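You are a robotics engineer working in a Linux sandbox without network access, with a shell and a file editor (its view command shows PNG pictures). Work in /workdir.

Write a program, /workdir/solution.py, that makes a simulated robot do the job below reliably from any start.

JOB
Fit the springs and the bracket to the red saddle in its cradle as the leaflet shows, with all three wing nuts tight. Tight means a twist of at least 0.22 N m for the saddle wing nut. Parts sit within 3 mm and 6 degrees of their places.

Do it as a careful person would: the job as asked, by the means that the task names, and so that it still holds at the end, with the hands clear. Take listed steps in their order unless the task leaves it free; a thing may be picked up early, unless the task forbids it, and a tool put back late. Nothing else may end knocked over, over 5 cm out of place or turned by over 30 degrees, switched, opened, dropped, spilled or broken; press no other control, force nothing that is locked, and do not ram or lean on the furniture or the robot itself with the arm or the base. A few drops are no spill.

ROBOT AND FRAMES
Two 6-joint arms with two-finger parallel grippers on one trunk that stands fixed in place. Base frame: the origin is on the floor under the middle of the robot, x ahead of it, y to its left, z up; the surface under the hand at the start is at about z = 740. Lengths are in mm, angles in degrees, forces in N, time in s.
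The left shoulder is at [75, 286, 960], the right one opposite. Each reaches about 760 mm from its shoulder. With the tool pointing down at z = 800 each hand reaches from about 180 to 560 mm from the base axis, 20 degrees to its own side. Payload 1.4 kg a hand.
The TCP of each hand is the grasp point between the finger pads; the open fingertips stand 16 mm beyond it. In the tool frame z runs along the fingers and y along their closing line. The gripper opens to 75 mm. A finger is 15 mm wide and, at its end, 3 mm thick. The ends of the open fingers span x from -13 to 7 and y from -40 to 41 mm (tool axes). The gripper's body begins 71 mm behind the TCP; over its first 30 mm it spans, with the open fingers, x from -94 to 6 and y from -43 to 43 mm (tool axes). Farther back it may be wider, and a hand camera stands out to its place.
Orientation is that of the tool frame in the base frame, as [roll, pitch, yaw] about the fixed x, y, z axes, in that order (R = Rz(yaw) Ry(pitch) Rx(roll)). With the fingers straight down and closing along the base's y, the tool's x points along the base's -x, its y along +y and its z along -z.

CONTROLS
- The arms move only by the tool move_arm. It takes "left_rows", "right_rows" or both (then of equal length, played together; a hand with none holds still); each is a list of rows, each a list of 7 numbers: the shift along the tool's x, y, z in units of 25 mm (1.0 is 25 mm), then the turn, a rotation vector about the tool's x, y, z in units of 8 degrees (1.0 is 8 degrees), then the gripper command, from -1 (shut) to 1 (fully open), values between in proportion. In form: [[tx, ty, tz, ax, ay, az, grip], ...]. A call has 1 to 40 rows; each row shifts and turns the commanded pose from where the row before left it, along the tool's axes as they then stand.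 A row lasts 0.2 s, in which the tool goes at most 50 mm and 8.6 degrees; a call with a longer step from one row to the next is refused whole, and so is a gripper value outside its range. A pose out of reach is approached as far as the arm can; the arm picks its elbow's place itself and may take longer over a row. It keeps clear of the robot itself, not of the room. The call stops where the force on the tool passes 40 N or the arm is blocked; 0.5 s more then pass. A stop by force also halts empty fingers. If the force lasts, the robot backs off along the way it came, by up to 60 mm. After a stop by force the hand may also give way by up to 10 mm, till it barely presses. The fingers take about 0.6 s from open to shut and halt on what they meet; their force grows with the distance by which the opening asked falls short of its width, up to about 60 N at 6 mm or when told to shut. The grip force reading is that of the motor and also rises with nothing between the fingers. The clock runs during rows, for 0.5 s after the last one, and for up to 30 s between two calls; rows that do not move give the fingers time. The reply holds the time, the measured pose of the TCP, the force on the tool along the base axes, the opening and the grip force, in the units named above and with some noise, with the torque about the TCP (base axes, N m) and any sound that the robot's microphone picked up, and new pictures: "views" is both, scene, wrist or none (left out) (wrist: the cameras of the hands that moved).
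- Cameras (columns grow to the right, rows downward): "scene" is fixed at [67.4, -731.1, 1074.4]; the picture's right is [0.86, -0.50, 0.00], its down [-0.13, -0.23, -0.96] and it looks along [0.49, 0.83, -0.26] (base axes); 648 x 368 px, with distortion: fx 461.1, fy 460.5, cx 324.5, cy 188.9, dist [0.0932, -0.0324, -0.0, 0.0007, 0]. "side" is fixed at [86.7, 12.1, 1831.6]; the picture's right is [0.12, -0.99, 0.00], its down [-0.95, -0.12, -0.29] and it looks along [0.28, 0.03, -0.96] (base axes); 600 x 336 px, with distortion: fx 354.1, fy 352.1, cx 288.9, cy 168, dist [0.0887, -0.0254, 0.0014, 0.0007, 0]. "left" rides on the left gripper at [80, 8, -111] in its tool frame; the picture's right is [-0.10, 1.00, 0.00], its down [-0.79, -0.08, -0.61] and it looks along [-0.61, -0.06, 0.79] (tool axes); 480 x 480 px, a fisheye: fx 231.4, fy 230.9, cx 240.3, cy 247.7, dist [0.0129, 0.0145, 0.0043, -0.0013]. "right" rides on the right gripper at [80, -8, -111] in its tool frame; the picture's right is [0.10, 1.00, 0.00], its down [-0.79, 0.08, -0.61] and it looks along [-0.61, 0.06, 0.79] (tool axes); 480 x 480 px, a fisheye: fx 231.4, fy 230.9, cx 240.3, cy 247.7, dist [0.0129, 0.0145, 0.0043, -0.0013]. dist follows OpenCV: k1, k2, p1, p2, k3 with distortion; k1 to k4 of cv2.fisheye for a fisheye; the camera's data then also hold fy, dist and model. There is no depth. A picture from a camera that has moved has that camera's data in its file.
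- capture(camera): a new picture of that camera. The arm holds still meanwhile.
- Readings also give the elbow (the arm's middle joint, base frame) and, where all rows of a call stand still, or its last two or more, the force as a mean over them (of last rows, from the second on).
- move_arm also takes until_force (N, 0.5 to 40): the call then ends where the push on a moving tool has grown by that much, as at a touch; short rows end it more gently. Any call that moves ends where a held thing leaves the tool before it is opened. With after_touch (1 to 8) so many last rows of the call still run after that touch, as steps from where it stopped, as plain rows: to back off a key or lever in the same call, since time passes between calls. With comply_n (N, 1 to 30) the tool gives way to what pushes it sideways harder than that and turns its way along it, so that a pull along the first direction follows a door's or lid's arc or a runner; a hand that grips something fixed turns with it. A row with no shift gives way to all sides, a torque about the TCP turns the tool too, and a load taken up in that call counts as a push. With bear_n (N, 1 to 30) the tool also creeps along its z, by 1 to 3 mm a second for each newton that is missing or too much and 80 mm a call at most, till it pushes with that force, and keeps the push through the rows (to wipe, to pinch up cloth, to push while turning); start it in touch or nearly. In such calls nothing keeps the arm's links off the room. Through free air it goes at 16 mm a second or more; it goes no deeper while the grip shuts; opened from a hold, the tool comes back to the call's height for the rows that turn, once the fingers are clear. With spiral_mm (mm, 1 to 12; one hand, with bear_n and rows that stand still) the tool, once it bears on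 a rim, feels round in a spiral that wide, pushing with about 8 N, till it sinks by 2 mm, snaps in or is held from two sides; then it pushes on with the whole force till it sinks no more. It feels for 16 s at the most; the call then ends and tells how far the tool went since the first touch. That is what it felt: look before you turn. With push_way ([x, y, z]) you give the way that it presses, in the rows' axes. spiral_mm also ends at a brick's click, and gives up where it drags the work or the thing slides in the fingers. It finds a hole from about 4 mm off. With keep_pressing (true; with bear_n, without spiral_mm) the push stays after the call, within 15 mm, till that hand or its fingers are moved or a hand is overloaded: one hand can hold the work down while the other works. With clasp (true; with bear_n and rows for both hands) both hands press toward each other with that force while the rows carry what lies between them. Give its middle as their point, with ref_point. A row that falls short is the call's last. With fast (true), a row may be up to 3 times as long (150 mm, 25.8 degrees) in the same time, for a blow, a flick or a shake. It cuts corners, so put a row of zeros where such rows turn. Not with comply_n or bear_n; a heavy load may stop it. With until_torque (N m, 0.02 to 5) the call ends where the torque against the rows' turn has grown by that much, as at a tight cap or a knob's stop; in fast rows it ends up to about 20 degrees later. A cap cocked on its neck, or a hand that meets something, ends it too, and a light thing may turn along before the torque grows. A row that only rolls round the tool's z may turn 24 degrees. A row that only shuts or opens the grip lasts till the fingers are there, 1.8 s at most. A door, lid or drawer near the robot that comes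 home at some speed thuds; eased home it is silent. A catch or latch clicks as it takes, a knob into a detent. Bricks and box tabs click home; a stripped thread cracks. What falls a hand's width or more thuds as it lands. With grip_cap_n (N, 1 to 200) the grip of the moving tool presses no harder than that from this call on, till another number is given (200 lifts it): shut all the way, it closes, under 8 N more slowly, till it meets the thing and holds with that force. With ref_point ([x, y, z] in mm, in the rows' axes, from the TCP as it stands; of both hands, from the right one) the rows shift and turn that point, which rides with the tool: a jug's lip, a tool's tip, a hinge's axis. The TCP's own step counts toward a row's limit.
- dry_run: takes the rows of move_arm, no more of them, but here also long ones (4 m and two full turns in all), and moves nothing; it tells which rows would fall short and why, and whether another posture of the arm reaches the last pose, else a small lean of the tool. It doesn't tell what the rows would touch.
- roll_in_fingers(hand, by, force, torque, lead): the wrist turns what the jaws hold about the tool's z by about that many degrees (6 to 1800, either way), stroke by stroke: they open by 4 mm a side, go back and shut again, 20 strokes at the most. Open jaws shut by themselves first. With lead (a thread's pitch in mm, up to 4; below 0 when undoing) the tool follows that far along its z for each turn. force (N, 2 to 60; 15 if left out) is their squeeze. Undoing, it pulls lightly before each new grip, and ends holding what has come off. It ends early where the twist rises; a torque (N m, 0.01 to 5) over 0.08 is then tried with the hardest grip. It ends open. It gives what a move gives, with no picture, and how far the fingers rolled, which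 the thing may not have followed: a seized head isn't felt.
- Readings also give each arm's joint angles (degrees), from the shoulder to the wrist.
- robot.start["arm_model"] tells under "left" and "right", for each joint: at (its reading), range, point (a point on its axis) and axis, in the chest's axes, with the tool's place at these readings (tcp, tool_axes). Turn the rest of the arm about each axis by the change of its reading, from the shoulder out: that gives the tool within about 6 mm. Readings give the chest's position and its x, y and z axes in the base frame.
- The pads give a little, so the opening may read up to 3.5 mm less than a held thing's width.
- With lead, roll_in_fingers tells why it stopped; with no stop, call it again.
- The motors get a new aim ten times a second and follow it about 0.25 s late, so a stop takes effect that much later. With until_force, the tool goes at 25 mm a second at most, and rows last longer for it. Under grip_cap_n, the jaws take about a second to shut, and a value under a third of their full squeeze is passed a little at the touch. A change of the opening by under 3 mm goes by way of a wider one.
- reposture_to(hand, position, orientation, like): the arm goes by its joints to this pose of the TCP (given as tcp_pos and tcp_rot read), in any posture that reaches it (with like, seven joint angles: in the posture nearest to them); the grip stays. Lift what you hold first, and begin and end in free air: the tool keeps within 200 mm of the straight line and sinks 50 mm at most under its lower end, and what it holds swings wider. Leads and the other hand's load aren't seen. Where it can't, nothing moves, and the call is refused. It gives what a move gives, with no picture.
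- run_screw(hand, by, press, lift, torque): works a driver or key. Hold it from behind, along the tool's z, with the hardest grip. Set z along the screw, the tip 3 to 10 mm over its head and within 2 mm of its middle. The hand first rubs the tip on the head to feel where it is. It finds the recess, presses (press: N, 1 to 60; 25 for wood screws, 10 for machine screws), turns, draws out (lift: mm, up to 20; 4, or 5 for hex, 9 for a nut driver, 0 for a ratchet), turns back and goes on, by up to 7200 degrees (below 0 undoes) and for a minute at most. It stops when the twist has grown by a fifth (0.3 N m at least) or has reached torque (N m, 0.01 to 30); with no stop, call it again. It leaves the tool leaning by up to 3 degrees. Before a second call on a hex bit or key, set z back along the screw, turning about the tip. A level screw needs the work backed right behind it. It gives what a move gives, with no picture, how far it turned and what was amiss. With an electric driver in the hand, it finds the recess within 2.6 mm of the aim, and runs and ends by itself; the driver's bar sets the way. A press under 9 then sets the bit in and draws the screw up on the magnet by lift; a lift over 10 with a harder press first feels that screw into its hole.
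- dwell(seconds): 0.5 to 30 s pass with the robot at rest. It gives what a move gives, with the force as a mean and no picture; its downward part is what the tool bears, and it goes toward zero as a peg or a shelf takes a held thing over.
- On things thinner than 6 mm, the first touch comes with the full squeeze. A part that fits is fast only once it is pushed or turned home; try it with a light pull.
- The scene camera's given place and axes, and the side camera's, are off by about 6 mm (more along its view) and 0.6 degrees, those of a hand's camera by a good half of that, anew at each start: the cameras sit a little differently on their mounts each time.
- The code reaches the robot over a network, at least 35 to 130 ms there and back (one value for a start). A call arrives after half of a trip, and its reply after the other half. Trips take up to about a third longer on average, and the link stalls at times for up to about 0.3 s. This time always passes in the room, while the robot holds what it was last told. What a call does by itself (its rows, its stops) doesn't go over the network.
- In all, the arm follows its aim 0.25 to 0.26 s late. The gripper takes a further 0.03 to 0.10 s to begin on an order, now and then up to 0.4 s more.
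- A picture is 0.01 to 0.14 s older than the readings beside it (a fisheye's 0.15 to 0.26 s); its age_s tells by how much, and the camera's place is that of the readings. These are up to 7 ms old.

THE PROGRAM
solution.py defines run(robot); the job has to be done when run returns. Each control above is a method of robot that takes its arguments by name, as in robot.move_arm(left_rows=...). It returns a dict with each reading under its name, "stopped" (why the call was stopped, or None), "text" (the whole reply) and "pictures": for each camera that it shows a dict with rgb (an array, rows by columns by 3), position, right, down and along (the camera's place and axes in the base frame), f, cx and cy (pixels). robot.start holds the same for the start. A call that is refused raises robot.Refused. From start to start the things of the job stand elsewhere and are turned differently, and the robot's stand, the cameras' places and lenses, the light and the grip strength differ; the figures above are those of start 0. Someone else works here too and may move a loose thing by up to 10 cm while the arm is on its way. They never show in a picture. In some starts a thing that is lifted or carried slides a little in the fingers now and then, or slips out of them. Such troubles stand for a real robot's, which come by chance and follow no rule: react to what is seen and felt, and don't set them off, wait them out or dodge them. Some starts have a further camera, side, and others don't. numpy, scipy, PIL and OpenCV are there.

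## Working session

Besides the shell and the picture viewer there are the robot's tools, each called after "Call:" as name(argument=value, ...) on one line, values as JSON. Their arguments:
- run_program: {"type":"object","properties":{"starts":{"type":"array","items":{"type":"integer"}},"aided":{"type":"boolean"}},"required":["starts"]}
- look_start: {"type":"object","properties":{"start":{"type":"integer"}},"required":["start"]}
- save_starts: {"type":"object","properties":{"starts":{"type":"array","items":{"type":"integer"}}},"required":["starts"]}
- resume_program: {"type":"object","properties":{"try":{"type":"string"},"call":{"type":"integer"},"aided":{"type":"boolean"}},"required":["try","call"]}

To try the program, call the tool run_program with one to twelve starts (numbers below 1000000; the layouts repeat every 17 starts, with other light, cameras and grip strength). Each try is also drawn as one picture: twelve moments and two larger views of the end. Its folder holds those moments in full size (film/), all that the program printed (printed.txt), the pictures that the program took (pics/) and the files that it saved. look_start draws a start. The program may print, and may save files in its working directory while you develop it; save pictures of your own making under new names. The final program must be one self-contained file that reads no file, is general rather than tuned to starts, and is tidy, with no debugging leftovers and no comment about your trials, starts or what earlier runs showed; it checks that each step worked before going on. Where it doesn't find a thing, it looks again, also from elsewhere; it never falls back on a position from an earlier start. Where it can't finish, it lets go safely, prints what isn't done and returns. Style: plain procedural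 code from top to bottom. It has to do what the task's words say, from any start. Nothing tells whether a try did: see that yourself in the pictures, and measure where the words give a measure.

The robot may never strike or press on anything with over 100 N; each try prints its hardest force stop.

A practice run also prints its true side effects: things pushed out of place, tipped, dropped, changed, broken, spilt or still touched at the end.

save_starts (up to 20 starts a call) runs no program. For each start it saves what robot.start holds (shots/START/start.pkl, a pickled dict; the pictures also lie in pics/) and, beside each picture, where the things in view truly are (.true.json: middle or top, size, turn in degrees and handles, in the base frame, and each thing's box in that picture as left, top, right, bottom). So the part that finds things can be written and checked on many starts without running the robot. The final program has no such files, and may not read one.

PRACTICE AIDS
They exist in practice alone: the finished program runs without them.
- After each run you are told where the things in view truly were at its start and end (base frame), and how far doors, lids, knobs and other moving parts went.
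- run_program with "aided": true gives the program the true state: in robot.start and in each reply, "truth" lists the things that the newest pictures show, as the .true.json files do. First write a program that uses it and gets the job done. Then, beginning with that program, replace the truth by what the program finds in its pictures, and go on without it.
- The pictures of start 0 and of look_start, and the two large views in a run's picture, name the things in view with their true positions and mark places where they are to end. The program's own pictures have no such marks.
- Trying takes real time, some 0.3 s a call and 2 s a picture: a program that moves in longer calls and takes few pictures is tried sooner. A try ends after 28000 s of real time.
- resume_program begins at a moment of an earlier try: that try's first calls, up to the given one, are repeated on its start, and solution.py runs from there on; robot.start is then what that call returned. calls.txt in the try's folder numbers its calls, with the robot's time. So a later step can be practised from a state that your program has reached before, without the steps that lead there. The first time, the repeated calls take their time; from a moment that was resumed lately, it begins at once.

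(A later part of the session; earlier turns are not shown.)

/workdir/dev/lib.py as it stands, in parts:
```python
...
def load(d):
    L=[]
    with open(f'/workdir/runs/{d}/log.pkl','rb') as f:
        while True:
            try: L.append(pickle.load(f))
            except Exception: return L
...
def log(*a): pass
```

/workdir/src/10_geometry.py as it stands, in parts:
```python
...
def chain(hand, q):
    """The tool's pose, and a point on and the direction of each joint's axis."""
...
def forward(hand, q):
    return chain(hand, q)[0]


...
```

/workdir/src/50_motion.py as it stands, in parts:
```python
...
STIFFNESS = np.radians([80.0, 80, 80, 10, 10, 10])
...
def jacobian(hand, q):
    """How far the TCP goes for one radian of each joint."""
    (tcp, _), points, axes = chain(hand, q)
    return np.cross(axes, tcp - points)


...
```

View /workdir/tmp/a.png

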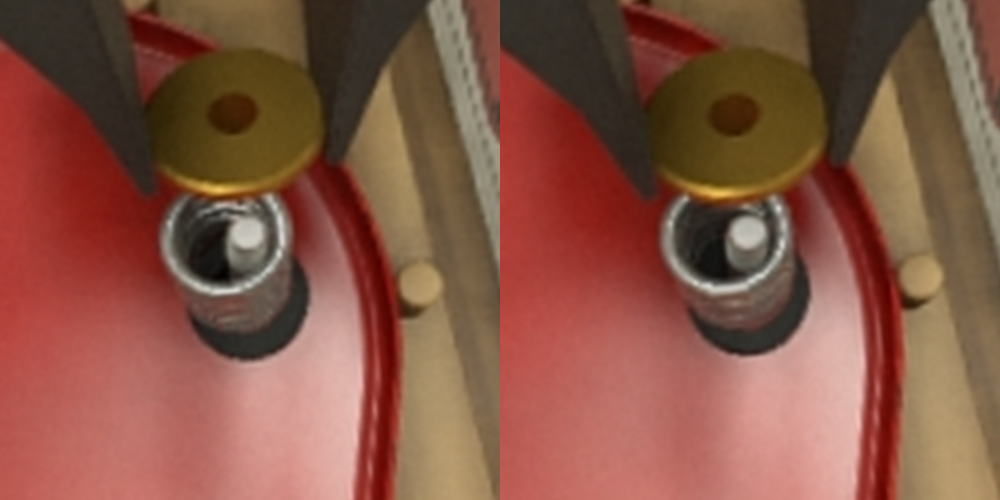

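```bash
cd /workdir && cat > tmp/t.py <<'EOF'
import sys;sys.path.insert(0,'dev')
from lib import *
for d,h,n in (('012_start106','left',12),('012_start110','left',6),('012_start114','right',5),('012_start105','left',4),('012_start103','left',8),('011_start58','left',3)):
    M=[e for e in pickle.load(open(f'tmp/moves_{d}.pkl','rb')) if e['hand']==h and np.linalg.norm(e['force'])<4]
    print(d,[l[:70].strip() for l in open(f'runs/{d}/log.txt') if 'STOPPED' in l or 'TEXT' in l][:7])
    for c in np.array_split(np.arange(len(M)),n):
        lag=np.array([M[i]['aim']-M[i]['q'] for i in c]);F=np.array([M[i]['force'] for i in c])
        # lag not explained by the force reading
        res=[]
        for i in c:
            e=M[i];ax=chain(h,e['q'])[2];tau=jacobian(h,e['q'])@e['force']/1000+ax@e['torque']
            res.append(e['aim']-e['q']+tau/STIFFNESS)
        res=np.array(res);cart=np.array([forward(h,M[i]['q']+r)[0]-forward(h,M[i]['q'])[0] for i,r in zip(c,res)])
        print('  ',M[c[0]]['n'],'lag',lag.mean(0),'res',np.median(res,0),'sd',res.std(0),np.median(cart,0).round(1))
EOF
python tmp/t.py
```

```text
012_start106 ['[657 1177] STOPPED stopped in row 9 (left hand): the held thing left t', '[906 1669] STOPPED stopped in row 7 (right hand): the held thing left', '[2138 3723] TEXT heard: thud', '[2139 3723] TEXT heard: thud']
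   4 lag [-0.03  0.05 -0.14  0.06 -0.07 -0.07] res [-0.04  0.02 -0.14  0.29 -0.1  -0.05] sd [0.23 0.72 0.42 1.66 0.61 0.32] [0.3 0.  0.6]
   299 lag [ 0.24 -0.36  0.2  -0.13  0.1   0.18] res [ 0.26 -0.53  0.13 -0.09  0.01  0.1 ] sd [0.27 0.66 0.42 1.55 0.63 0.35] [1.6 1.3 3.8]
   452 lag [ 0.16 -0.53  1.01 -0.48  0.11  0.07] res [ 0.2  -0.61  0.97 -0.24  0.03  0.11] sd [0.27 0.76 0.71 1.91 0.61 0.46] [-2.1  1.8  0.2]
   627 lag [ 0.07 -0.    0.23 -0.16 -0.01  0.03] res [ 0.03 -0.06 -0.02  0.35  0.07  0.05] sd [0.25 0.85 1.03 1.99 0.61 0.32] [-0.8  0.8 -1. ]
   854 lag [-0.08 -0.83  0.96 -0.3   0.34 -0.11] res [-0.03 -0.8   1.01 -0.53  0.24 -0.02] sd [0.33 0.81 0.63 1.98 0.64 0.42] [-1.  -1.6  2.6]
   1129 lag [-0.18 -1.41  1.51 -0.48  0.33 -0.25] res [-0.18 -1.66  1.48 -0.58  0.19 -0.22] sd [0.34 0.77 0.47 2.08 0.6  0.4 ] [-1.5 -3.1  6.3]
   1289 lag [-0.11 -1.22  1.36 -0.4   0.31 -0.18] res [-0.16 -1.37  1.36 -0.2   0.41 -0.16] sd [0.35 0.8  0.4  2.05 0.58 0.43] [-5.9 -3.9  3.2]
   1442 lag [-0.1  -1.02  1.13 -0.32  0.28 -0.25] res [-0.07 -1.29  1.2  -0.25  0.26 -0.17] sd [0.33 0.83 0.51 1.91 0.56 0.36] [-3.4 -3.   4. ]
   1631 lag [-0.14 -1.52  2.25 -0.61  0.43 -0.16] res [-0.13 -1.61  2.16 -0.74  0.35 -0.03] sd [0.33 0.73 0.55 2.03 0.66 0.49] [-4.7 -2.6  2.3]
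   1759 lag [-0.27 -1.47  1.87 -0.56  0.2  -0.29] res [-0.24 -1.58  1.86 -0.7   0.15 -0.25] sd [0.32 0.72 0.4  1.92 0.58 0.45] [-4.8 -3.9  3.2]
   1903 lag [-0.57 -1.6   1.64 -0.24  0.02 -0.61] res [-0.62 -1.67  1.6  -0.32 -0.07 -0.66] sd [0.4  0.65 0.62 1.82 0.62 0.5 ] [-5.4 -4.   3.7]
   2050 lag [-0.46 -1.3   1.51  0.09  0.22 -0.55] res [-0.51 -1.25  1.81  0.46  0.14 -0.68] sd [0.42 0.91 1.18 1.7  0.67 0.49] [-7.7 -5.4  2.2]
012_start110 []
   4 lag [ 0.06  0.26  0.04 -0.16 -0.07  0.06] res [0.04 0.36 0.12 0.28 0.   0.03] sd [0.23 0.77 0.58 1.81 0.61 0.26] [-2.1  0.9 -3.5]
   614 lag [ 0.03 -0.03  0.16 -0.36 -0.14 -0.04] res [ 0.01  0.21  0.24 -0.02 -0.16 -0.06] sd [0.23 0.7  0.44 1.73 0.68 0.41] [-0.2  0.1 -1.3]
   831 lag [-0.23 -0.23  0.43 -0.71 -0.05 -0.31] res [-0.21 -0.01  0.53 -0.47 -0.17 -0.23] sd [0.25 0.64 0.48 1.79 0.64 0.42] [-0.  -1.5 -2. ]
   1033 lag [-0.14  0.07 -0.11 -0.54 -0.03 -0.22] res [-0.14  0.2  -0.05  0.   -0.01 -0.12] sd [0.26 0.77 0.47 1.97 0.61 0.48] [ 0.6 -0.8 -1.6]
   1256 lag [-0.17  0.34 -0.54 -0.16 -0.26 -0.2 ] res [-0.15  0.43 -0.27 -0.43 -0.07 -0.23] sd [0.27 0.81 1.09 2.32 0.66 0.42] [ 1.1 -1.8 -1. ]
   1484 lag [-0.15  0.33 -0.03 -0.7  -0.27 -0.3 ] res [-0.15  0.4   0.04 -0.57 -0.07 -0.34] sd [0.24 0.81 0.68 1.81 0.65 0.37] [ 1.7 -1.5 -3.3]
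012_start114 []
   3 lag [ 0.02  0.18 -0.47 -0.03 -0.07 -0.02] res [ 0.06  0.12 -0.35  0.31 -0.1  -0.04] sd [0.26 0.78 0.61 1.77 0.52 0.26] [0.4 0.7 1.5]
   244 lag [ 0.01  0.48 -0.67 -0.16 -0.03  0.02] res [ 0.02  0.65 -0.57  0.2  -0.02 -0.06] sd [0.27 0.74 0.47 1.77 0.59 0.25] [ 1.5  0.8 -2.2]
   430 lag [-0.08  0.51 -0.33 -0.51 -0.16 -0.14] res [-0.09  0.77 -0.33 -0.33 -0.25 -0.11] sd [0.26 0.81 0.46 1.75 0.63 0.24] [ 0.9  0.4 -2.5]
   646 lag [-0.19  0.7  -0.16 -0.93 -0.39 -0.19] res [-0.2   0.87 -0.14 -0.6  -0.36 -0.17] sd [0.27 0.74 0.49 1.74 0.61 0.29] [ 1.1 -0.9 -5.6]
   831 lag [-0.28  0.53  0.47 -1.29 -0.5  -0.25] res [-0.27  0.7   0.52 -1.05 -0.41 -0.23] sd [0.3  0.88 0.74 1.58 0.78 0.36] [ 0.2 -1.5 -6.2]
012_start105 ['[113 273] STOPPED stopped in row 1 (left hand): the held thing left th', '[169 391] STOPPED stopped in row 30 (right hand): the held thing left', '[280 592] TEXT right hand out of reach, approached as far as the arm c', '[419 900] TEXT right hand out of reach, approached as far as the arm c']
   4 lag [ 0.11  0.22  0.19 -0.18  0.    0.07] res [-0.01  0.33  0.16  0.73  0.11 -0.06] sd [0.23 0.59 0.42 1.71 0.49 0.38] [-4.8  1.2 -3.2]
   99 lag [ 0.06  0.3  -0.09  0.07 -0.13 -0.09] res [ 0.05  0.12 -0.    0.35  0.04 -0.18] sd [0.25 0.69 0.55 1.99 0.55 0.32] [-2.4 -0.2 -0. ]
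   341 lag [ 0.47  0.36 -0.77  0.25 -0.29 -0.15] res [ 0.52  0.24 -0.76  0.64 -0.46 -0.13] sd [0.23 0.8  0.69 2.05 0.57 0.32] [1.9 4.  0.6]
   428 lag [ 0.48  0.22 -0.44  0.26 -0.25 -0.2 ] res [ 0.43  0.41 -0.31  0.82 -0.19 -0.23] sd [0.21 0.72 0.62 1.78 0.6  0.24] [-2.   2.8 -1.4]
012_start103 ['[382 862] TEXT right hand out of reach, approached as far as the arm c', '[1114 2290] STOPPED stopped in row 11 (left hand): the held thing left', '[1366 2777] TEXT right hand out of reach, approached as far as the arm', '[1368 2779] TEXT right hand out of reach, approached as far as the arm', '[1370 2781] TEXT right hand out of reach, approached as far as the arm', '[1372 2782] TEXT right hand out of reach, approached as far as the arm', '[1374 2784] TEXT right hand out of reach, approached as far as the arm']
   4 lag [-0.01  0.37 -0.33 -0.04 -0.   -0.14] res [ 0.02  0.26 -0.32 -0.14 -0.04 -0.15] sd [0.27 0.77 0.59 1.79 0.7  0.38] [ 0.9  0.  -0.9]
   288 lag [-0.05  0.8  -0.94  0.26 -0.17 -0.08] res [-0.1   1.09 -0.87  1.08 -0.01 -0.13] sd [0.28 0.91 0.83 2.09 0.76 0.33] [-1.7 -0.7 -5.1]
   792 lag [-0.21  0.03  0.32 -0.68 -0.18 -0.23] res [-0.25  0.07  0.33 -0.19 -0.04 -0.16] sd [0.3  0.77 0.57 2.35 0.68 0.44] [-1.3 -2.6 -1.5]
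   994 lag [-0.22 -0.09  0.58 -0.42 -0.18 -0.13] res [-0.15 -0.1   0.45 -0.12 -0.1  -0.08] sd [0.33 0.75 0.64 2.27 0.61 0.45] [-1.  -0.7 -0.7]
   1196 lag [ 0.04  0.04  0.88 -0.16 -0.14  0.26] res [ 0.06 -0.25  0.48 -0.24  0.09  0.2 ] sd [0.3  0.82 0.94 2.2  0.69 0.43] [-0.3  0.5 -0.8]
   1519 lag [-0.03  0.55  0.23  0.2   0.18  0.21] res [ 0.06  0.28  0.03  0.05 -0.02  0.16] sd [0.22 0.66 0.47 1.56 0.62 0.4 ] [ 0.2 -0.  -1.8]
   1733 lag [ 0.03  0.59 -0.16  0.73 -0.11  0.35] res [ 0.09  0.01 -0.48  0.22  0.23  0.16] sd [0.22 0.72 0.44 1.84 0.67 0.45] [ 1.6 -0.2  0.7]
   1957 lag [-0.35  0.41  0.04  0.35 -0.12 -0.31] res [-0.28  0.36 -0.08  0.29 -0.23 -0.2 ] sd [0.3  0.62 0.44 1.7  0.68 0.4 ] [-0.8 -2.  -1.5]
011_start58 ['[266 456] STOPPED stopped in row 24 (left hand): the held thing left t']
   4 lag [-0.11  0.31 -0.47  0.18 -0.   -0.08] res [-0.08  0.33 -0.48  0.26 -0.2  -0.04] sd [0.23 0.53 0.36 1.27 0.78 0.33] [1.  0.2 0.3]
   170 lag [-0.15  0.22 -0.55  0.33 -0.05 -0.04] res [-0.19  0.07 -0.54  0.36 -0.18 -0.05] sd [0.27 0.6  0.42 1.35 0.63 0.37] [ 0.8 -0.5  0.9]
   293 lag [ 0.19 -0.15 -0.14  0.31  0.15  0.05] res [ 0.2   0.   -0.05  0.68  0.06  0.05] sd [0.25 0.53 0.31 1.33 0.54 0.44] [-1.9  0.8  0.6]
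```

```bash
cd /workdir; ls; wc -l src/*.py dev/*.py dev/*.sh; cat NOTES* | head -120
```

```text
__pycache__
dev
pics
runs
shots
solution.py
src
start0
tmp
   127 src/10_geometry.py
   289 src/20_camera.py
    89 src/30_bench.py
   141 src/40_parts.py
   249 src/45_finding.py
   242 src/50_motion.py
   263 src/60_plan.py
   141 src/70_survey.py
   165 src/80_handle.py
   261 src/85_fit.py
    65 src/90_job.py
    14 dev/aid.py
    63 dev/base0.py
    12 dev/brief.py
    10 dev/cam.py
    56 dev/e1.py
    89 dev/e2.py
    27 dev/e3.py
    13 dev/e4.py
    76 dev/e5.py
    22 dev/fake.py
    34 dev/fing.py
    46 dev/fitm.py
    39 dev/kin.py
    70 dev/lib.py
    16 dev/mont.py
     9 dev/moved.py
    30 dev/mv.py
    13 dev/patches.py
    19 dev/pecks.py
    47 dev/rec.py
     7 dev/seg.py
    74 dev/sfm.py
     5 dev/show.py
    11 dev/stored.py
     1 dev/stored_data.py
     3 dev/sub.py
    27 dev/t_cal.py
    27 dev/t_fake.py
    25 dev/t_find.py
    17 dev/t_ortho.py
    25 dev/t_plan.py
     9 dev/trials.py
    28 dev/truths.py
     2 dev/mk.sh
  2998 total
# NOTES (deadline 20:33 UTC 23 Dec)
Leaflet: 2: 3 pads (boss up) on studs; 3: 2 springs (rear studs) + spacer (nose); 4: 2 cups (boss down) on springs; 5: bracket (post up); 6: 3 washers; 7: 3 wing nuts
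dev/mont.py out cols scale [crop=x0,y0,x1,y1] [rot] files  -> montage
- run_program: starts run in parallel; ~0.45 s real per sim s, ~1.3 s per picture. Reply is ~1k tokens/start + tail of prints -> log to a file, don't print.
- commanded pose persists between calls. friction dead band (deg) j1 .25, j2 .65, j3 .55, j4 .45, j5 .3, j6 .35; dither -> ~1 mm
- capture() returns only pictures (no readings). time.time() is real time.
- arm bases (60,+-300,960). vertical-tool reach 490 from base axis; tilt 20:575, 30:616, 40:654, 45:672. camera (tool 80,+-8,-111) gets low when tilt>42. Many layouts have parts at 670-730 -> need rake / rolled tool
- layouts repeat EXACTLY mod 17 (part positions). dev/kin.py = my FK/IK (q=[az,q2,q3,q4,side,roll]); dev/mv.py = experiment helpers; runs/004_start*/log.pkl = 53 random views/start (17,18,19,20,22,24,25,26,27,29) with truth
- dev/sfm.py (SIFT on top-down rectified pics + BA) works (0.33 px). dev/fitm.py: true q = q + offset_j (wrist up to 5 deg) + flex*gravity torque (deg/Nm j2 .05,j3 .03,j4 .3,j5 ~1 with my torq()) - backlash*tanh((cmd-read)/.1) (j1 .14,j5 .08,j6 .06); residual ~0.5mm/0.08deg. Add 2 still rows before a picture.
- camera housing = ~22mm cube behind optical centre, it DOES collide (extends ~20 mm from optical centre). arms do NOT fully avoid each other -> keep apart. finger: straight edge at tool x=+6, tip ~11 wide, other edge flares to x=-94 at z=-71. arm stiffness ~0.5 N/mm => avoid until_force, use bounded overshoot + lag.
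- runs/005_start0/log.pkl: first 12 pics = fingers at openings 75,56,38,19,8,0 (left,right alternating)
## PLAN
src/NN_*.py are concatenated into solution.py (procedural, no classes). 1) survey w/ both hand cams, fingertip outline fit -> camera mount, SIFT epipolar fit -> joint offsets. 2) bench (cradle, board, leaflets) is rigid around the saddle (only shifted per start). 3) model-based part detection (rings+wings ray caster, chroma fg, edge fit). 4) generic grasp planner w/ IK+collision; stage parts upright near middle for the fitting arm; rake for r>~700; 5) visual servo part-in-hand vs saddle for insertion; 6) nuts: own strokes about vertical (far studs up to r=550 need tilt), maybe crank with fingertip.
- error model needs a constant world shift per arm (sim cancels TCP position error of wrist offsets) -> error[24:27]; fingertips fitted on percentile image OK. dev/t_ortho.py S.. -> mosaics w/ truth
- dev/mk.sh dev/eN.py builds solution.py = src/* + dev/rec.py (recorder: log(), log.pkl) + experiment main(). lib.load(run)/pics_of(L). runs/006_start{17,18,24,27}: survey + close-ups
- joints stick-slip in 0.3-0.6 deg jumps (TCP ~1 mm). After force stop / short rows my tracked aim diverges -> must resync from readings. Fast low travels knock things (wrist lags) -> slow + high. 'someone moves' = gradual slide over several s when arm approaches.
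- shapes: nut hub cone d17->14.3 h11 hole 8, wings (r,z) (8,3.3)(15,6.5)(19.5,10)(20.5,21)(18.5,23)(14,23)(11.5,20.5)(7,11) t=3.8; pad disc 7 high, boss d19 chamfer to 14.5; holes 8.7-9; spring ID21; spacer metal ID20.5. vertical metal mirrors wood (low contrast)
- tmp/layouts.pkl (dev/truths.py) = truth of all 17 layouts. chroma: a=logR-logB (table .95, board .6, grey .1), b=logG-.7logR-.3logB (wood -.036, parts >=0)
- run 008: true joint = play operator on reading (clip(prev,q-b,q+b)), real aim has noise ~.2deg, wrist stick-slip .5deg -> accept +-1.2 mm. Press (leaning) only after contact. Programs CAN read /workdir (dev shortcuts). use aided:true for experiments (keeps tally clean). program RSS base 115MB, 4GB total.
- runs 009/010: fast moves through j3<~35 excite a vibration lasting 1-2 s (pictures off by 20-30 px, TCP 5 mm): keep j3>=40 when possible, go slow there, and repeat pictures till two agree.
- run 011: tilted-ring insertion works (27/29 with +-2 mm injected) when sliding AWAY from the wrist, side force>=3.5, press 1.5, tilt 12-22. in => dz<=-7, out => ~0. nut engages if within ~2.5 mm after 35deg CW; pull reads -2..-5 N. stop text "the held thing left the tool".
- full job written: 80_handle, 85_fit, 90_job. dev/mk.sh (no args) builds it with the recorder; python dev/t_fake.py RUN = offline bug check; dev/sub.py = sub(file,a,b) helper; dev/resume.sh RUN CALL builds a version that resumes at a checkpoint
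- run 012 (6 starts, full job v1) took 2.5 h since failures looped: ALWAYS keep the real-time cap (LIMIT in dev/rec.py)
```

```bash
cd /workdir; cat dev/rec.py dev/mk.sh; cat src/10_*.py src/20_*.py
```

```text
# dev recorder: wraps the robot, logs every call to log.pkl (append mode) and log.txt
import pickle, time, traceback, types
np.set_printoptions(suppress=True, precision=2, linewidth=250)
REC = {'n': 0, 'clock': 0, 'truth': [], 't0': time.time(), 'pics': 0}
def log(*a):
    with open('log.txt', 'a') as f: print('[%d %.0f]' % (REC['n'], REC['clock']), *[('%.2f' % x if isinstance(x, (float, np.floating)) else x) for x in a], file=f)
def dump(**e):
    with open('log.pkl', 'ab') as f: pickle.dump(dict(e, n=REC['n']), f)
def note_truth(T):
    for t in T or []:
        REC['truth'] = [k for k in REC['truth'] if not (k['name'] == t['name'] and np.abs(np.array(k['centre']) - t['centre']).max() < 8)] + [t]
_take_picture, _play = take_picture, play
def take_picture(robot, hand):
    p = _take_picture(robot, hand); REC['pics'] += 1; p['n'] = REC['n']
    dump(kind='pic', hand=hand, shot=REC['shot'], q=p['q'], slack=p['slack'], width=p['width'], truth=REC['now'], error=arms[hand]['error'].copy())
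    return p
def play(robot, hand, path, opening=None, **o):
    r = _play(robot, hand, path, opening, **o)
    dump(kind='move', hand=hand, **{k: arms[hand][k] for k in ('q', 'aim', 'width', 'force', 'torque')})
    return r
def recorded(robot):
    def wrap(name):
        def f(**k):
            r = getattr(robot, name)(**k); REC['n'] += 1; REC['last'] = r
            REC['clock'] = r.get('clock', REC['clock'])
            if name == 'capture':
                REC['shot'] = r['pictures'][k['camera']]; REC['now'] = r.get('truth'); note_truth(r.get('truth'))
            elif r.get('stopped'): log('STOPPED', r['stopped'])
            if name != 'capture':
                for l in r['text'].split('\n'):
                    if 'sound' in l or 'thud' in l or 'click' in l or 'crack' in l or 'short' in l: log('TEXT', l)
            return r
        return f
    note_truth(robot.start.get('truth'))
    return types.SimpleNamespace(start=robot.start, Refused=robot.Refused, **{n: wrap(n) for n in ('move_arm', 'capture', 'dwell', 'roll_in_fingers', 'reposture_to', 'dry_run')})
def run(robot):
    try: main(recorded(robot))
    except Exception: log(traceback.format_exc()); print(traceback.format_exc()[-600:])
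    log('END real %.0f s, pics %d' % (time.time() - REC['t0'], REC['pics']))
KIND={'rubber pad':'pad','coil spring':'spring','nose spacer':'spacer','spring cup':'cup','saddle bracket':'bracket','saddle washer':'washer','saddle wing nut':'nut'}
def true_miss(kind,pose):
    c=apply(pose,[0,-22.5*(kind=='bracket'),height_of(kind)/2]);T=[t for t in REC.get('now') or [] if KIND.get(t['name'])==kind]
    if not T: return ''
    t=min(T,key=lambda t:np.linalg.norm(t['centre']-c))
    return 'TRUE %s z%d t%d/%.0f'%((t['centre']-c).round().astype(int).tolist(),t['foot_top_z'][0],t['tilt'],tilt_of(dict(kind=kind,pose=pose)))
def checkpoint(todo):
    dump(kind='state',arms=arms,parts=parts,todo=todo,bench={k:bench[k] for k in ('frame','saddle','stacks')})
#!/bin/bash
cd /workdir; cat src/*.py dev/rec.py "$@" > solution.py; python -m py_compile solution.py
from functools import cache, partial
from itertools import product

import cv2
import numpy as np
from scipy.spatial.transform import Rotation

HANDS = ("left", "right")
UP = np.array([0.0, 0.0, 1.0])


# ---------------------------------------------------------------- geometry
# A pose is a pair (position, rotation matrix). Lengths are in mm, angles in degrees.

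def unit(v):
    return v / (np.linalg.norm(v, axis=-1, keepdims=True) + 1e-12)


def rot(vector):
    return cv2.Rodrigues(np.radians(np.array(vector, float)))[0]


def rotvec(matrix):
    return Rotation.from_matrix(matrix).as_rotvec(degrees=True)


def angle(a, b):
    return np.degrees(np.arccos(np.clip(unit(a) @ unit(b), -1, 1)))


def swing(a, b):
    """The shortest rotation that takes direction a to direction b."""
    return rot(unit(np.cross(a, b) + [1e-9, 0, 0]) * angle(a, b))


def compose(a, b):
    return a[0] + a[1] @ b[0], a[1] @ b[1]


def invert(pose):
    return -pose[1].T @ pose[0], pose[1].T


def apply(pose, points):
    return np.asarray(points) @ pose[1].T + pose[0]


def local(pose, points):
    return (np.asarray(points) - pose[0]) @ pose[1]


def shifted(pose, by):
    return pose[0] + by, pose[1]


def turned(pose, vector, about):
    turn = rot(vector)
    return about + turn @ (pose[0] - about), turn @ pose[1]


def yaw_of(pose):
    return np.degrees(np.arctan2(pose[1][1, 0], pose[1][0, 0]))


@cache
def pointing(yaw, tilt, roll=0):
    """Tool axes: fingers down, leaning by tilt toward the heading yaw, then rolled."""
    return rot([0, 0, yaw]) @ rot([0, 180 - tilt, 0]) @ rot([0, 0, roll])


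# ---------------------------------------------------------------- kinematics
# Joints: base turn, shoulder, elbow, wrist pitch, wrist side, roll.

BASE = {"left": np.array([60.0, 300.0, 960.0]), "right": np.array([60.0, -300.0, 960.0])}
SHOULDER, UPPER_ARM, FOREARM, ELBOW_BEND, WRIST = 20.0, 264.0, 252.24, 13.761, 74.0
TOOL = np.array([44.0, 0.0, 166.3])
JOINT_LOW = np.array([-140.0, -85.0, 19.0, -87.0, -86.0, -117.0])
JOINT_HIGH = np.array([140.0, 116.0, 172.0, 87.0, 86.0, 117.0])
LINK_WEIGHT = np.array([12.8, 8.8, 4.5, 3.4, 6.9])


def chain(hand, q):
    """The tool's pose, and a point on and the direction of each joint's axis."""
    plane = rot([0, 0, q[0]])
    pitch = np.radians([q[1], q[1] + q[2] - ELBOW_BEND, q[1] + q[2] + q[3]])
    links = np.outer(np.sin(pitch), plane[:, 0]) + np.outer(np.cos(pitch), UP)
    points = np.cumsum([BASE[hand], SHOULDER * plane[:, 0], UPPER_ARM * links[0],
                        FOREARM * links[1], WRIST * links[2], np.zeros(3)], axis=0)
    wrist = plane @ rot([0, q[1] + q[2] + q[3], 0])
    tool = wrist @ rot([q[4], 0, 0]) @ rot([0, 0, q[5]])
    axes = np.array([UP, plane[:, 1], plane[:, 1], plane[:, 1], wrist[:, 0], tool[:, 2]])
    return (points[5] + tool @ TOOL, tool), points, axes


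def forward(hand, q):
    return chain(hand, q)[0]


def inverse(hand, pose):
    """Joint angles for one pose or a stack of them; out of reach, the elbow leaves its range."""
    position, tool = pose
    w = position - tool @ TOOL - BASE[hand]
    turn = np.arctan2(w[..., 1], w[..., 0])
    cos, sin = np.cos(turn)[..., None], np.sin(turn)[..., None]
    out = cos * tool[..., 0, :] + sin * tool[..., 1, :]
    side = cos * tool[..., 1, :] - sin * tool[..., 0, :]
    pitch = np.arctan2(out[..., 2], tool[..., 2, 2]) % (2 * np.pi)
    u = np.hypot(w[..., 0], w[..., 1]) - SHOULDER - WRIST * np.sin(pitch)
    v = w[..., 2] - WRIST * np.cos(pitch)
    stretch = (u * u + v * v - UPPER_ARM ** 2 - FOREARM ** 2) / (2 * UPPER_ARM * FOREARM)
    bend = np.arccos(np.clip(stretch, -1, 1))
    shoulder = np.arctan2(u, v) - np.arctan2(FOREARM * np.sin(bend), UPPER_ARM + FOREARM * np.cos(bend))
    elbow = bend + np.radians(ELBOW_BEND)
    return np.degrees(np.stack([turn, shoulder, elbow - np.maximum(stretch - 1, 0), pitch - shoulder - elbow,
                                -np.arcsin(np.clip(side[..., 2], -1, 1)),
                                np.arctan2(side[..., 0], side[..., 1])], axis=-1))


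def gravity_torque(hand, q):
    """The torque (N m) that the arm's weight puts on each joint."""
    (_, tool), points, axes = chain(hand, q)
    centres = np.vstack([(points[1:5] + points[2:6]) / 2, points[5] + tool @ [5, 0, 70]])
    borne = np.triu(np.ones((6, 5)), -1) * LINK_WEIGHT
    lever = borne @ centres - borne.sum(1)[:, None] * points
    return (lever[:, 0] * axes[:, 1] - lever[:, 1] * axes[:, 0]) / 1000


# ---------------------------------------------------------------- true hand and camera poses
# The readings come from the motors. Each arm's errors are one vector: six joint offsets, six
# flexes (degrees per N m), six backlashes, the camera's shift and turn on its mount, and the
# shift of the whole arm.

MOUNT = {"left": (np.array([80.3, 8.0, -111.0]), rot([-28.44, -31.36, 91.78])),
         "right": (np.array([80.3, -8.0, -111.0]), rot([-30.56, -27.70, 81.11]))}
USUAL_ERROR = np.r_[np.zeros(6), 0, 0.055, 0.045, 0.4, 1.3, 0, 0.14, 0.02, 0, 0, 0.08, 0.06, np.zeros(9)]
ERROR_SPREAD = np.r_[0.5, 0.5, 0.5, 4, 4, 4, 1e-3, 0.015, 0.015, 0.06, 0.25, 1e-3,
                     0.03, 0.01, 1e-3, 1e-3, 0.02, 0.02, 4, 2, 4, 0.3, 0.3, 0.3, 50, 50, 50]
MIDDLE_POSTURE = np.array([0.0, 25, 85, 70, 0, 0])
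TIP = 16.0
FULL_OPENING = 75.0
# Cuts through a finger, as (z, x of its front, x of its back, thickness).
FINGER_SECTIONS = [(TIP, 5.6, -6.5, 3.0), (-4, 6.0, -23, 6.4), (-42, 7.0, -55, 19.0), (-60, 8.0, -70, 21.5)]

arms = {hand: {"error": USUAL_ERROR.copy(), "slack": 0, "opening": FULL_OPENING, "held": None} for hand in HANDS}


def true_tool(hand, q, slack, error):
    """slack tells, from -1 to 1, where in its backlash each motor stands."""
    bent = q + error[:6] + error[6:12] * gravity_torque(hand, q) - error[12:18] * slack
    return shifted(forward(hand, bent), error[24:])


def true_mount(hand, error):
    return MOUNT[hand][0] + error[18:21], rot(error[21:24]) @ MOUNT[hand][1]


def project(picture, points, camera=None):
    x = local(camera or picture["camera"], points)
    r = np.hypot(x[..., 0], x[..., 1]) + 1e-9
    theta = np.arctan2(r, x[..., 2])
    scale = theta * np.polyval(picture["lens"], theta * theta) / r
    return picture["middle"] + picture["focus"] * scale[..., None] * x[..., :2]


def lens_rays(picture, pixels):
    """Directions, in the camera's own axes, in which these pixels look."""
    xy = (pixels - picture["middle"]) / picture["focus"]
    bent = np.linalg.norm(xy, axis=-1, keepdims=True) + 1e-9
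    theta = bent
    for _ in range(6):
        theta = bent / np.polyval(picture["lens"], theta * theta)
    return np.concatenate([np.sin(theta) * xy / bent, np.cos(theta)], axis=-1)


def on_level(picture, pixels, z):
    eye, axes = picture["camera"]
    rays = lens_rays(picture, np.asarray(pixels, float)) @ axes.T
    return eye + rays * (z - eye[2]) / np.minimum(rays[..., 2:], -1e-3)


def sample(image, pixels, method=cv2.INTER_LINEAR):
    pixels = np.asarray(pixels, np.float32)
    if pixels.ndim == 2:
        return np.concatenate([cv2.remap(image, pixels[None, first:first + 30000], None, method)[0]
                               for first in range(0, len(pixels), 30000)])
    return cv2.remap(image, pixels, None, method)


def colours(picture, pixels, method=cv2.INTER_LINEAR):
    return sample(picture["smooth"], pixels, method) / np.float32(255 * 128)


def open_view(picture):
    """Mask of the pixels that show the room and not the gripper or the lens's rim."""
    mask = np.zeros(picture["rgb"].shape[:2], np.uint8)
    cv2.circle(mask, tuple(int(v) for v in picture["middle"]), int(1.1 * picture["focus"][0]), 1, -1)
    mount = true_mount(picture["hand"], arms[picture["hand"]]["error"])
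    pieces = [[(x, y, -58) for x in (8, -90) for y in np.linspace(-60, 60, 9)]
              + [(8, -60, -100), (8, 60, -100), (-10, -45, -190), (-10, 45, -190)]]
    for side in (-1, 1):
        for pair in zip(FINGER_SECTIONS, FINGER_SECTIONS[1:]):
            pieces.append([(x, side * (picture["width"] / 2 + y), z)
                           for z, front, back, thick in pair for x in (front, back) for y in (0, thick)])
    for corners in pieces:
        hull = cv2.convexHull(np.int32(16 * project(picture, np.array(corners), mount)))
        cv2.fillConvexPoly(mask, hull, 0, shift=4)
    return cv2.erode(mask, np.ones((3, 3)), borderValue=0)


def locate_picture(picture):
    hand = picture["hand"]
    error = arms[hand]["error"]
    picture["tool"] = true_tool(hand, picture["q"], picture["slack"], error)
    picture["camera"] = compose(picture["tool"], true_mount(hand, error))
    picture["open"] = open_view(picture)


def make_picture(hand, shot, q, slack, width):
    picture = {"hand": hand, "q": q, "slack": slack, "width": width, "rgb": shot["rgb"],
               "smooth": cv2.GaussianBlur(np.uint16(shot["rgb"]) * 128, (0, 0), 0.6),
               "middle": np.array([shot["cx"], shot["cy"]]), "focus": np.array([shot["f"], shot["fy"]]),
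               "lens": np.r_[np.asarray(shot["dist"])[::-1], 1.0]}
    locate_picture(picture)
    return picture


# ---------------------------------------------------------------- fitting outlines to pictures
# An outline is a list of (points, tangents, outward directions, channel). The channel tells that
# the thing is "dark" or "red" against its surroundings; with "colour" any change counts as an edge.

def polyline(corners, spacing):
    """Evenly spread points along a line through the corners, and their tangents."""
    corners = np.array(corners, float)
    points, tangents = [], []
    for a, b in zip(corners, corners[1:]):
        n = max(1, int(round(np.linalg.norm(b - a) / spacing)))
        points.append(a + (np.arange(n)[:, None] + 0.5) / n * (b - a))
        tangents.append(np.tile(unit(b - a), (n, 1)))
    return np.vstack(points), np.vstack(tangents)


def find_edges(picture, points, tangents, outward, channel, reach):
    """For each point: how far off its edge lies (px), how strong it is, and that distance's gradient."""
    steps = np.vstack([np.zeros(3), 0.05 * np.eye(3)])
    pixels = project(picture, points[:, None] + steps)
    slope = (pixels[:, 1:] - pixels[:, :1]) / 0.05
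    along = np.einsum("ni,nij->nj", tangents, slope)
    normal = unit(along[:, ::-1] * [1, -1])
    normal *= np.where(np.einsum("ni,nij,nj->n", outward, slope, normal) < 0, -1, 1)[:, None]
    offsets = np.arange(-reach - 1, reach + 1.01, 0.5)
    line = pixels[:, :1] + offsets[:, None] * normal[:, None]
    profile = colours(picture, line, cv2.INTER_CUBIC)
    if channel != "colour":
        profile = profile @ [1.5, -2.5, 0.8] if channel == "red" else -np.log(profile[..., :2].mean(2) + 0.3)
    drop = profile[:, :-2] - profile[:, 2:]
    if channel == "colour":
        drop = np.linalg.norm(drop, axis=2) / (profile.mean((1, 2))[:, None] + 0.3)
    visible = sample(picture["open"], line, cv2.INTER_NEAREST)
    before, peak, after = drop[:, :-2], drop[:, 1:-1], drop[:, 2:]
    merit = np.where((peak >= before) & (peak > after), np.maximum(peak, 0), 0) * visible[:, :-4] * visible[:, 4:]
    best = (np.arange(len(points)), (np.sqrt(merit) * np.exp(-0.5 * (offsets[2:-2] / reach) ** 2)).argmax(1))
    fine = 0.25 * (before[best] - after[best]) / np.minimum(before[best] - 2 * peak[best] + after[best], -1e-6)
    strength = np.where(visible[:, len(offsets) // 2] > 0, merit[best], np.nan)
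    return offsets[2:-2][best[1]] + np.clip(fine, -0.25, 0.25), strength, np.einsum("nij,nj->ni", slope, normal)


def fit_pose(outline, pose, pictures, spread, reaches, prior=None, axes=np.eye(3)):
    """Move a thing till its outline lies on the pictures' edges.

    outline(eye) gives the outline in the thing's frame. spread tells how far the thing may shift
    and turn from the prior pose, along the given axes. Returns the pose and the share of the
    visible outline that lies on an edge."""
    prior = prior or pose
    hold = np.kron(np.eye(2), axes.T) / np.array(spread, float)[:, None]
    support = 0.0
    for reach in reaches:
        rows, misses = [hold], [hold @ np.r_[prior[0] - pose[0], rotvec(prior[1] @ pose[1].T)]]
        found = total = 0
        for picture in pictures:
            for points, tangents, outward, channel in outline(local(pose, picture["camera"][0])):
                if len(points) == 0:
                    continue
                arm = points @ pose[1].T
                miss, strength, slope = find_edges(picture, pose[0] + arm, tangents @ pose[1].T,
                                                   outward @ pose[1].T, channel, reach)
                trust = np.clip(np.nan_to_num(strength) / 0.12 - 0.15, 0, 1)
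                scale = 0.2 * reach
                weight = trust / np.sqrt(1 + (miss / (1.5 * scale)) ** 2) / (2 * scale)
                rows.append(weight[:, None] * np.c_[slope, np.radians(np.cross(arm, slope))])
                misses.append(weight * miss)
                found += (np.sqrt(trust) * np.exp(-miss ** 2)).sum()
                total += np.isfinite(strength).sum()
        step = np.linalg.lstsq(np.vstack(rows), np.concatenate(misses), rcond=None)[0]
        pose = pose[0] + step[:3], rot(step[3:]) @ pose[1]
        support = found / max(total, 20)
    return pose, support


# ---------------------------------------------------------------- self-calibration

def finger_outline(width):
    outline = []
    for side in (-1, 1):
        corners = np.array([(-35, 0.95, -18), (-15.8, 0.65, 4.5), (-6.3, 0.15, TIP), (5.5, 0.15, TIP),
                            (5.5, 2.83, TIP), (5.65, 6.25, -4)])
        corners[:, 1] = side * (corners[:, 1] + width / 2)
        points, tangents = polyline(corners, 2.0)
        outward = side * np.cross(tangents, [-0.6, 0, 0.8])
        outline.append((points, tangents, outward, "dark"))
    return outline


def fingertips_seen(pictures):
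    """Where the middle between the open fingertips lies in the frame of their hand's camera."""
    bare = dict(pictures[0], camera=MOUNT[pictures[0]["hand"]], open=np.ones_like(pictures[0]["open"]),
                smooth=np.sort([picture["smooth"] for picture in pictures], axis=0)[int(0.7 * len(pictures))])
    outline = finger_outline(FULL_OPENING)
    pose, _ = fit_pose(lambda eye: outline, (np.zeros(3), np.eye(3)), [bare],
                       [5, 3, 5, 0.3, 0.3, 0.3], [24, 18, 14, 10, 6, 4, 2, 1.5])
    return local(bare["camera"], apply(pose, [0, 0, TIP]))


def level_grid(low, high, z, step=1.0):
    x, y = np.meshgrid(np.arange(low[0], high[0], step), np.arange(low[1], high[1], step), indexing="ij")
    return np.stack([x, y, np.full_like(x, z)], axis=-1)


def bench_features(picture):
    """SIFT features of the picture laid flat on the bench: their rays, looks and rough places."""
    eye = picture["camera"][0]
    grid = level_grid(eye[:2] - [150, 350], eye[:2] + [400, 350], BOARD_TOP)
    pixels = project(picture, grid)
    flat = np.uint8(sample(picture["rgb"], pixels, cv2.INTER_CUBIC) @ np.float32([0, 0.4, 0.6]))
    mask = sample(cv2.erode(picture["open"], np.ones((19, 19))), pixels, cv2.INTER_NEAREST)
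    sift = cv2.SIFT_create(1500, contrastThreshold=0.015)
    spots = {spot.pt: cv2.KeyPoint(*spot.pt, spot.size, 0, 0, spot.octave)
             for spot in sift.detect(flat, mask) if spot.size < 14}
    spots, looks = sift.compute(flat, list(spots.values()))
    if len(spots) < 10:
        return None
    places = grid[0, 0] + np.array([(spot.pt[1], spot.pt[0], 0) for spot in spots])
    return unit(local(picture["camera"], places)), np.sqrt(looks / looks.sum(1, keepdims=True)), np.float32(places)


def match_features(pictures):
    """Pairs of picture numbers, and the two rays that see the same spot in them."""
    features = [(i, f) for i, f in enumerate(map(bench_features, pictures)) if f]
    pairs, rays = [], []
    for n, (i, a) in enumerate(features):
        for j, b in features[:n]:
            apart = np.maximum(np.abs(a[2][:, :1] - b[2][:, 0]), np.abs(a[2][:, 1:2] - b[2][:, 1])) > 80
            unlike = 1 - a[1] @ b[1].T + apart
            best = unlike.argmin(1)
            first, second = np.partition(unlike, 1, axis=1)[:, :2].T
            good = (unlike.min(0)[best] == first) & (first < 0.09) & (first < 0.56 * second)
            pairs += [(i, j)] * int(good.sum())
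            rays.append(np.stack([a[0][good], b[0][best[good]]], axis=1))
    return np.array(pairs), np.vstack(rays)


def calibrate(pictures, matches, scales, surface=None):
    """Find both arms' errors, so that the fingertips are where they are seen and rays to the same
    spot meet; with surface, which gives the bench's height at any place, they meet on the bench.
    Returns the pictures that agree with the others."""
    tips = {hand: fingertips_seen([p for p in pictures if p["hand"] == hand]) for hand in HANDS}
    pairs, rays = matches

    def sight_lines(errors):
        cameras = [compose(true_tool(p["hand"], p["q"], p["slack"], errors[p["hand"]]),
                           true_mount(p["hand"], errors[p["hand"]])) for p in pictures]
        return (np.array([camera[0] for camera in cameras])[pairs],
                (np.array([camera[1] for camera in cameras])[pairs] @ rays[..., None])[..., 0])

    def landings(eyes, seen, z):
        return eyes + seen * (z - eyes[..., 2:]) / seen[..., 2:]

    def misfits(x):
        errors = dict(zip(HANDS, x.reshape(2, -1)))
        eyes, seen = sight_lines(errors)
        baseline = unit(eyes[:, :1] - eyes[:, 1:])
        normals = np.cross(baseline, seen)
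        gaps = (normals[:, 0] * seen[:, 1]).sum(1) / np.sqrt((normals ** 2).sum((1, 2))) * pictures[0]["focus"][0]
        parallax = (np.diff(landings(eyes, seen, levels), axis=1) * baseline).sum((1, 2)) * seen[:, :, 2].prod(1)
        fingers = [local(true_mount(hand, errors[hand]), [0, 0, TIP]) - tips[hand] for hand in HANDS]
        drift = [true_tool(hand, MIDDLE_POSTURE, 0, errors[hand])[0] - forward(hand, MIDDLE_POSTURE)[0]
                 for hand in HANDS]
        return np.r_[gaps, parallax[flat], np.ravel(fingers) / 0.1, np.ravel(drift) / 5,
                     ((x.reshape(2, -1) - USUAL_ERROR) / ERROR_SPREAD).ravel()]

    x = np.concatenate([arms[hand]["error"] for hand in HANDS])
    levels, flat = 0.0, np.zeros(len(pairs), bool)
    if surface:
        eyes, seen = sight_lines(dict(zip(HANDS, x.reshape(2, -1))))
        levels = surface(landings(eyes, seen, BOARD_TOP).mean(1))[:, None, None]
        apart = np.linalg.norm(np.diff(landings(eyes, seen, levels), axis=1), axis=(1, 2))
        flat = (levels.ravel() < BOARD_TOP + 7) & (apart < 1 + 0.05 * np.linalg.norm(eyes[:, 0] - eyes[:, 1], axis=1))
    count = len(pairs) + flat.sum()
    free = np.flatnonzero(np.tile(ERROR_SPREAD, 2) > 2e-3)
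    for scale in scales:
        now = misfits(x)
        slopes = np.array([(misfits(x + 0.01 * np.eye(len(x))[k]) - now) / 0.01 for k in free]).T
        weight, step = np.ones(len(now)), np.zeros(len(free))
        for _ in range(5):
            gaps = (now + slopes @ step)[:count]
            weight[:count] = 1 / (1 + (gaps / scale) ** 2) / (1 + scale) ** 2
            step = np.linalg.solve((slopes.T * weight) @ slopes, -slopes.T @ (now * weight))
        x[free] += step
    for hand, error in zip(HANDS, x.reshape(2, -1)):
        arms[hand]["error"] = error
    for picture in pictures:
        locate_picture(picture)
    gaps = np.abs(gaps[:len(pairs)])
    return [p for i, p in enumerate(pictures) if np.median(np.r_[gaps[(pairs == i).any(1)], 0]) < 1.5]
```

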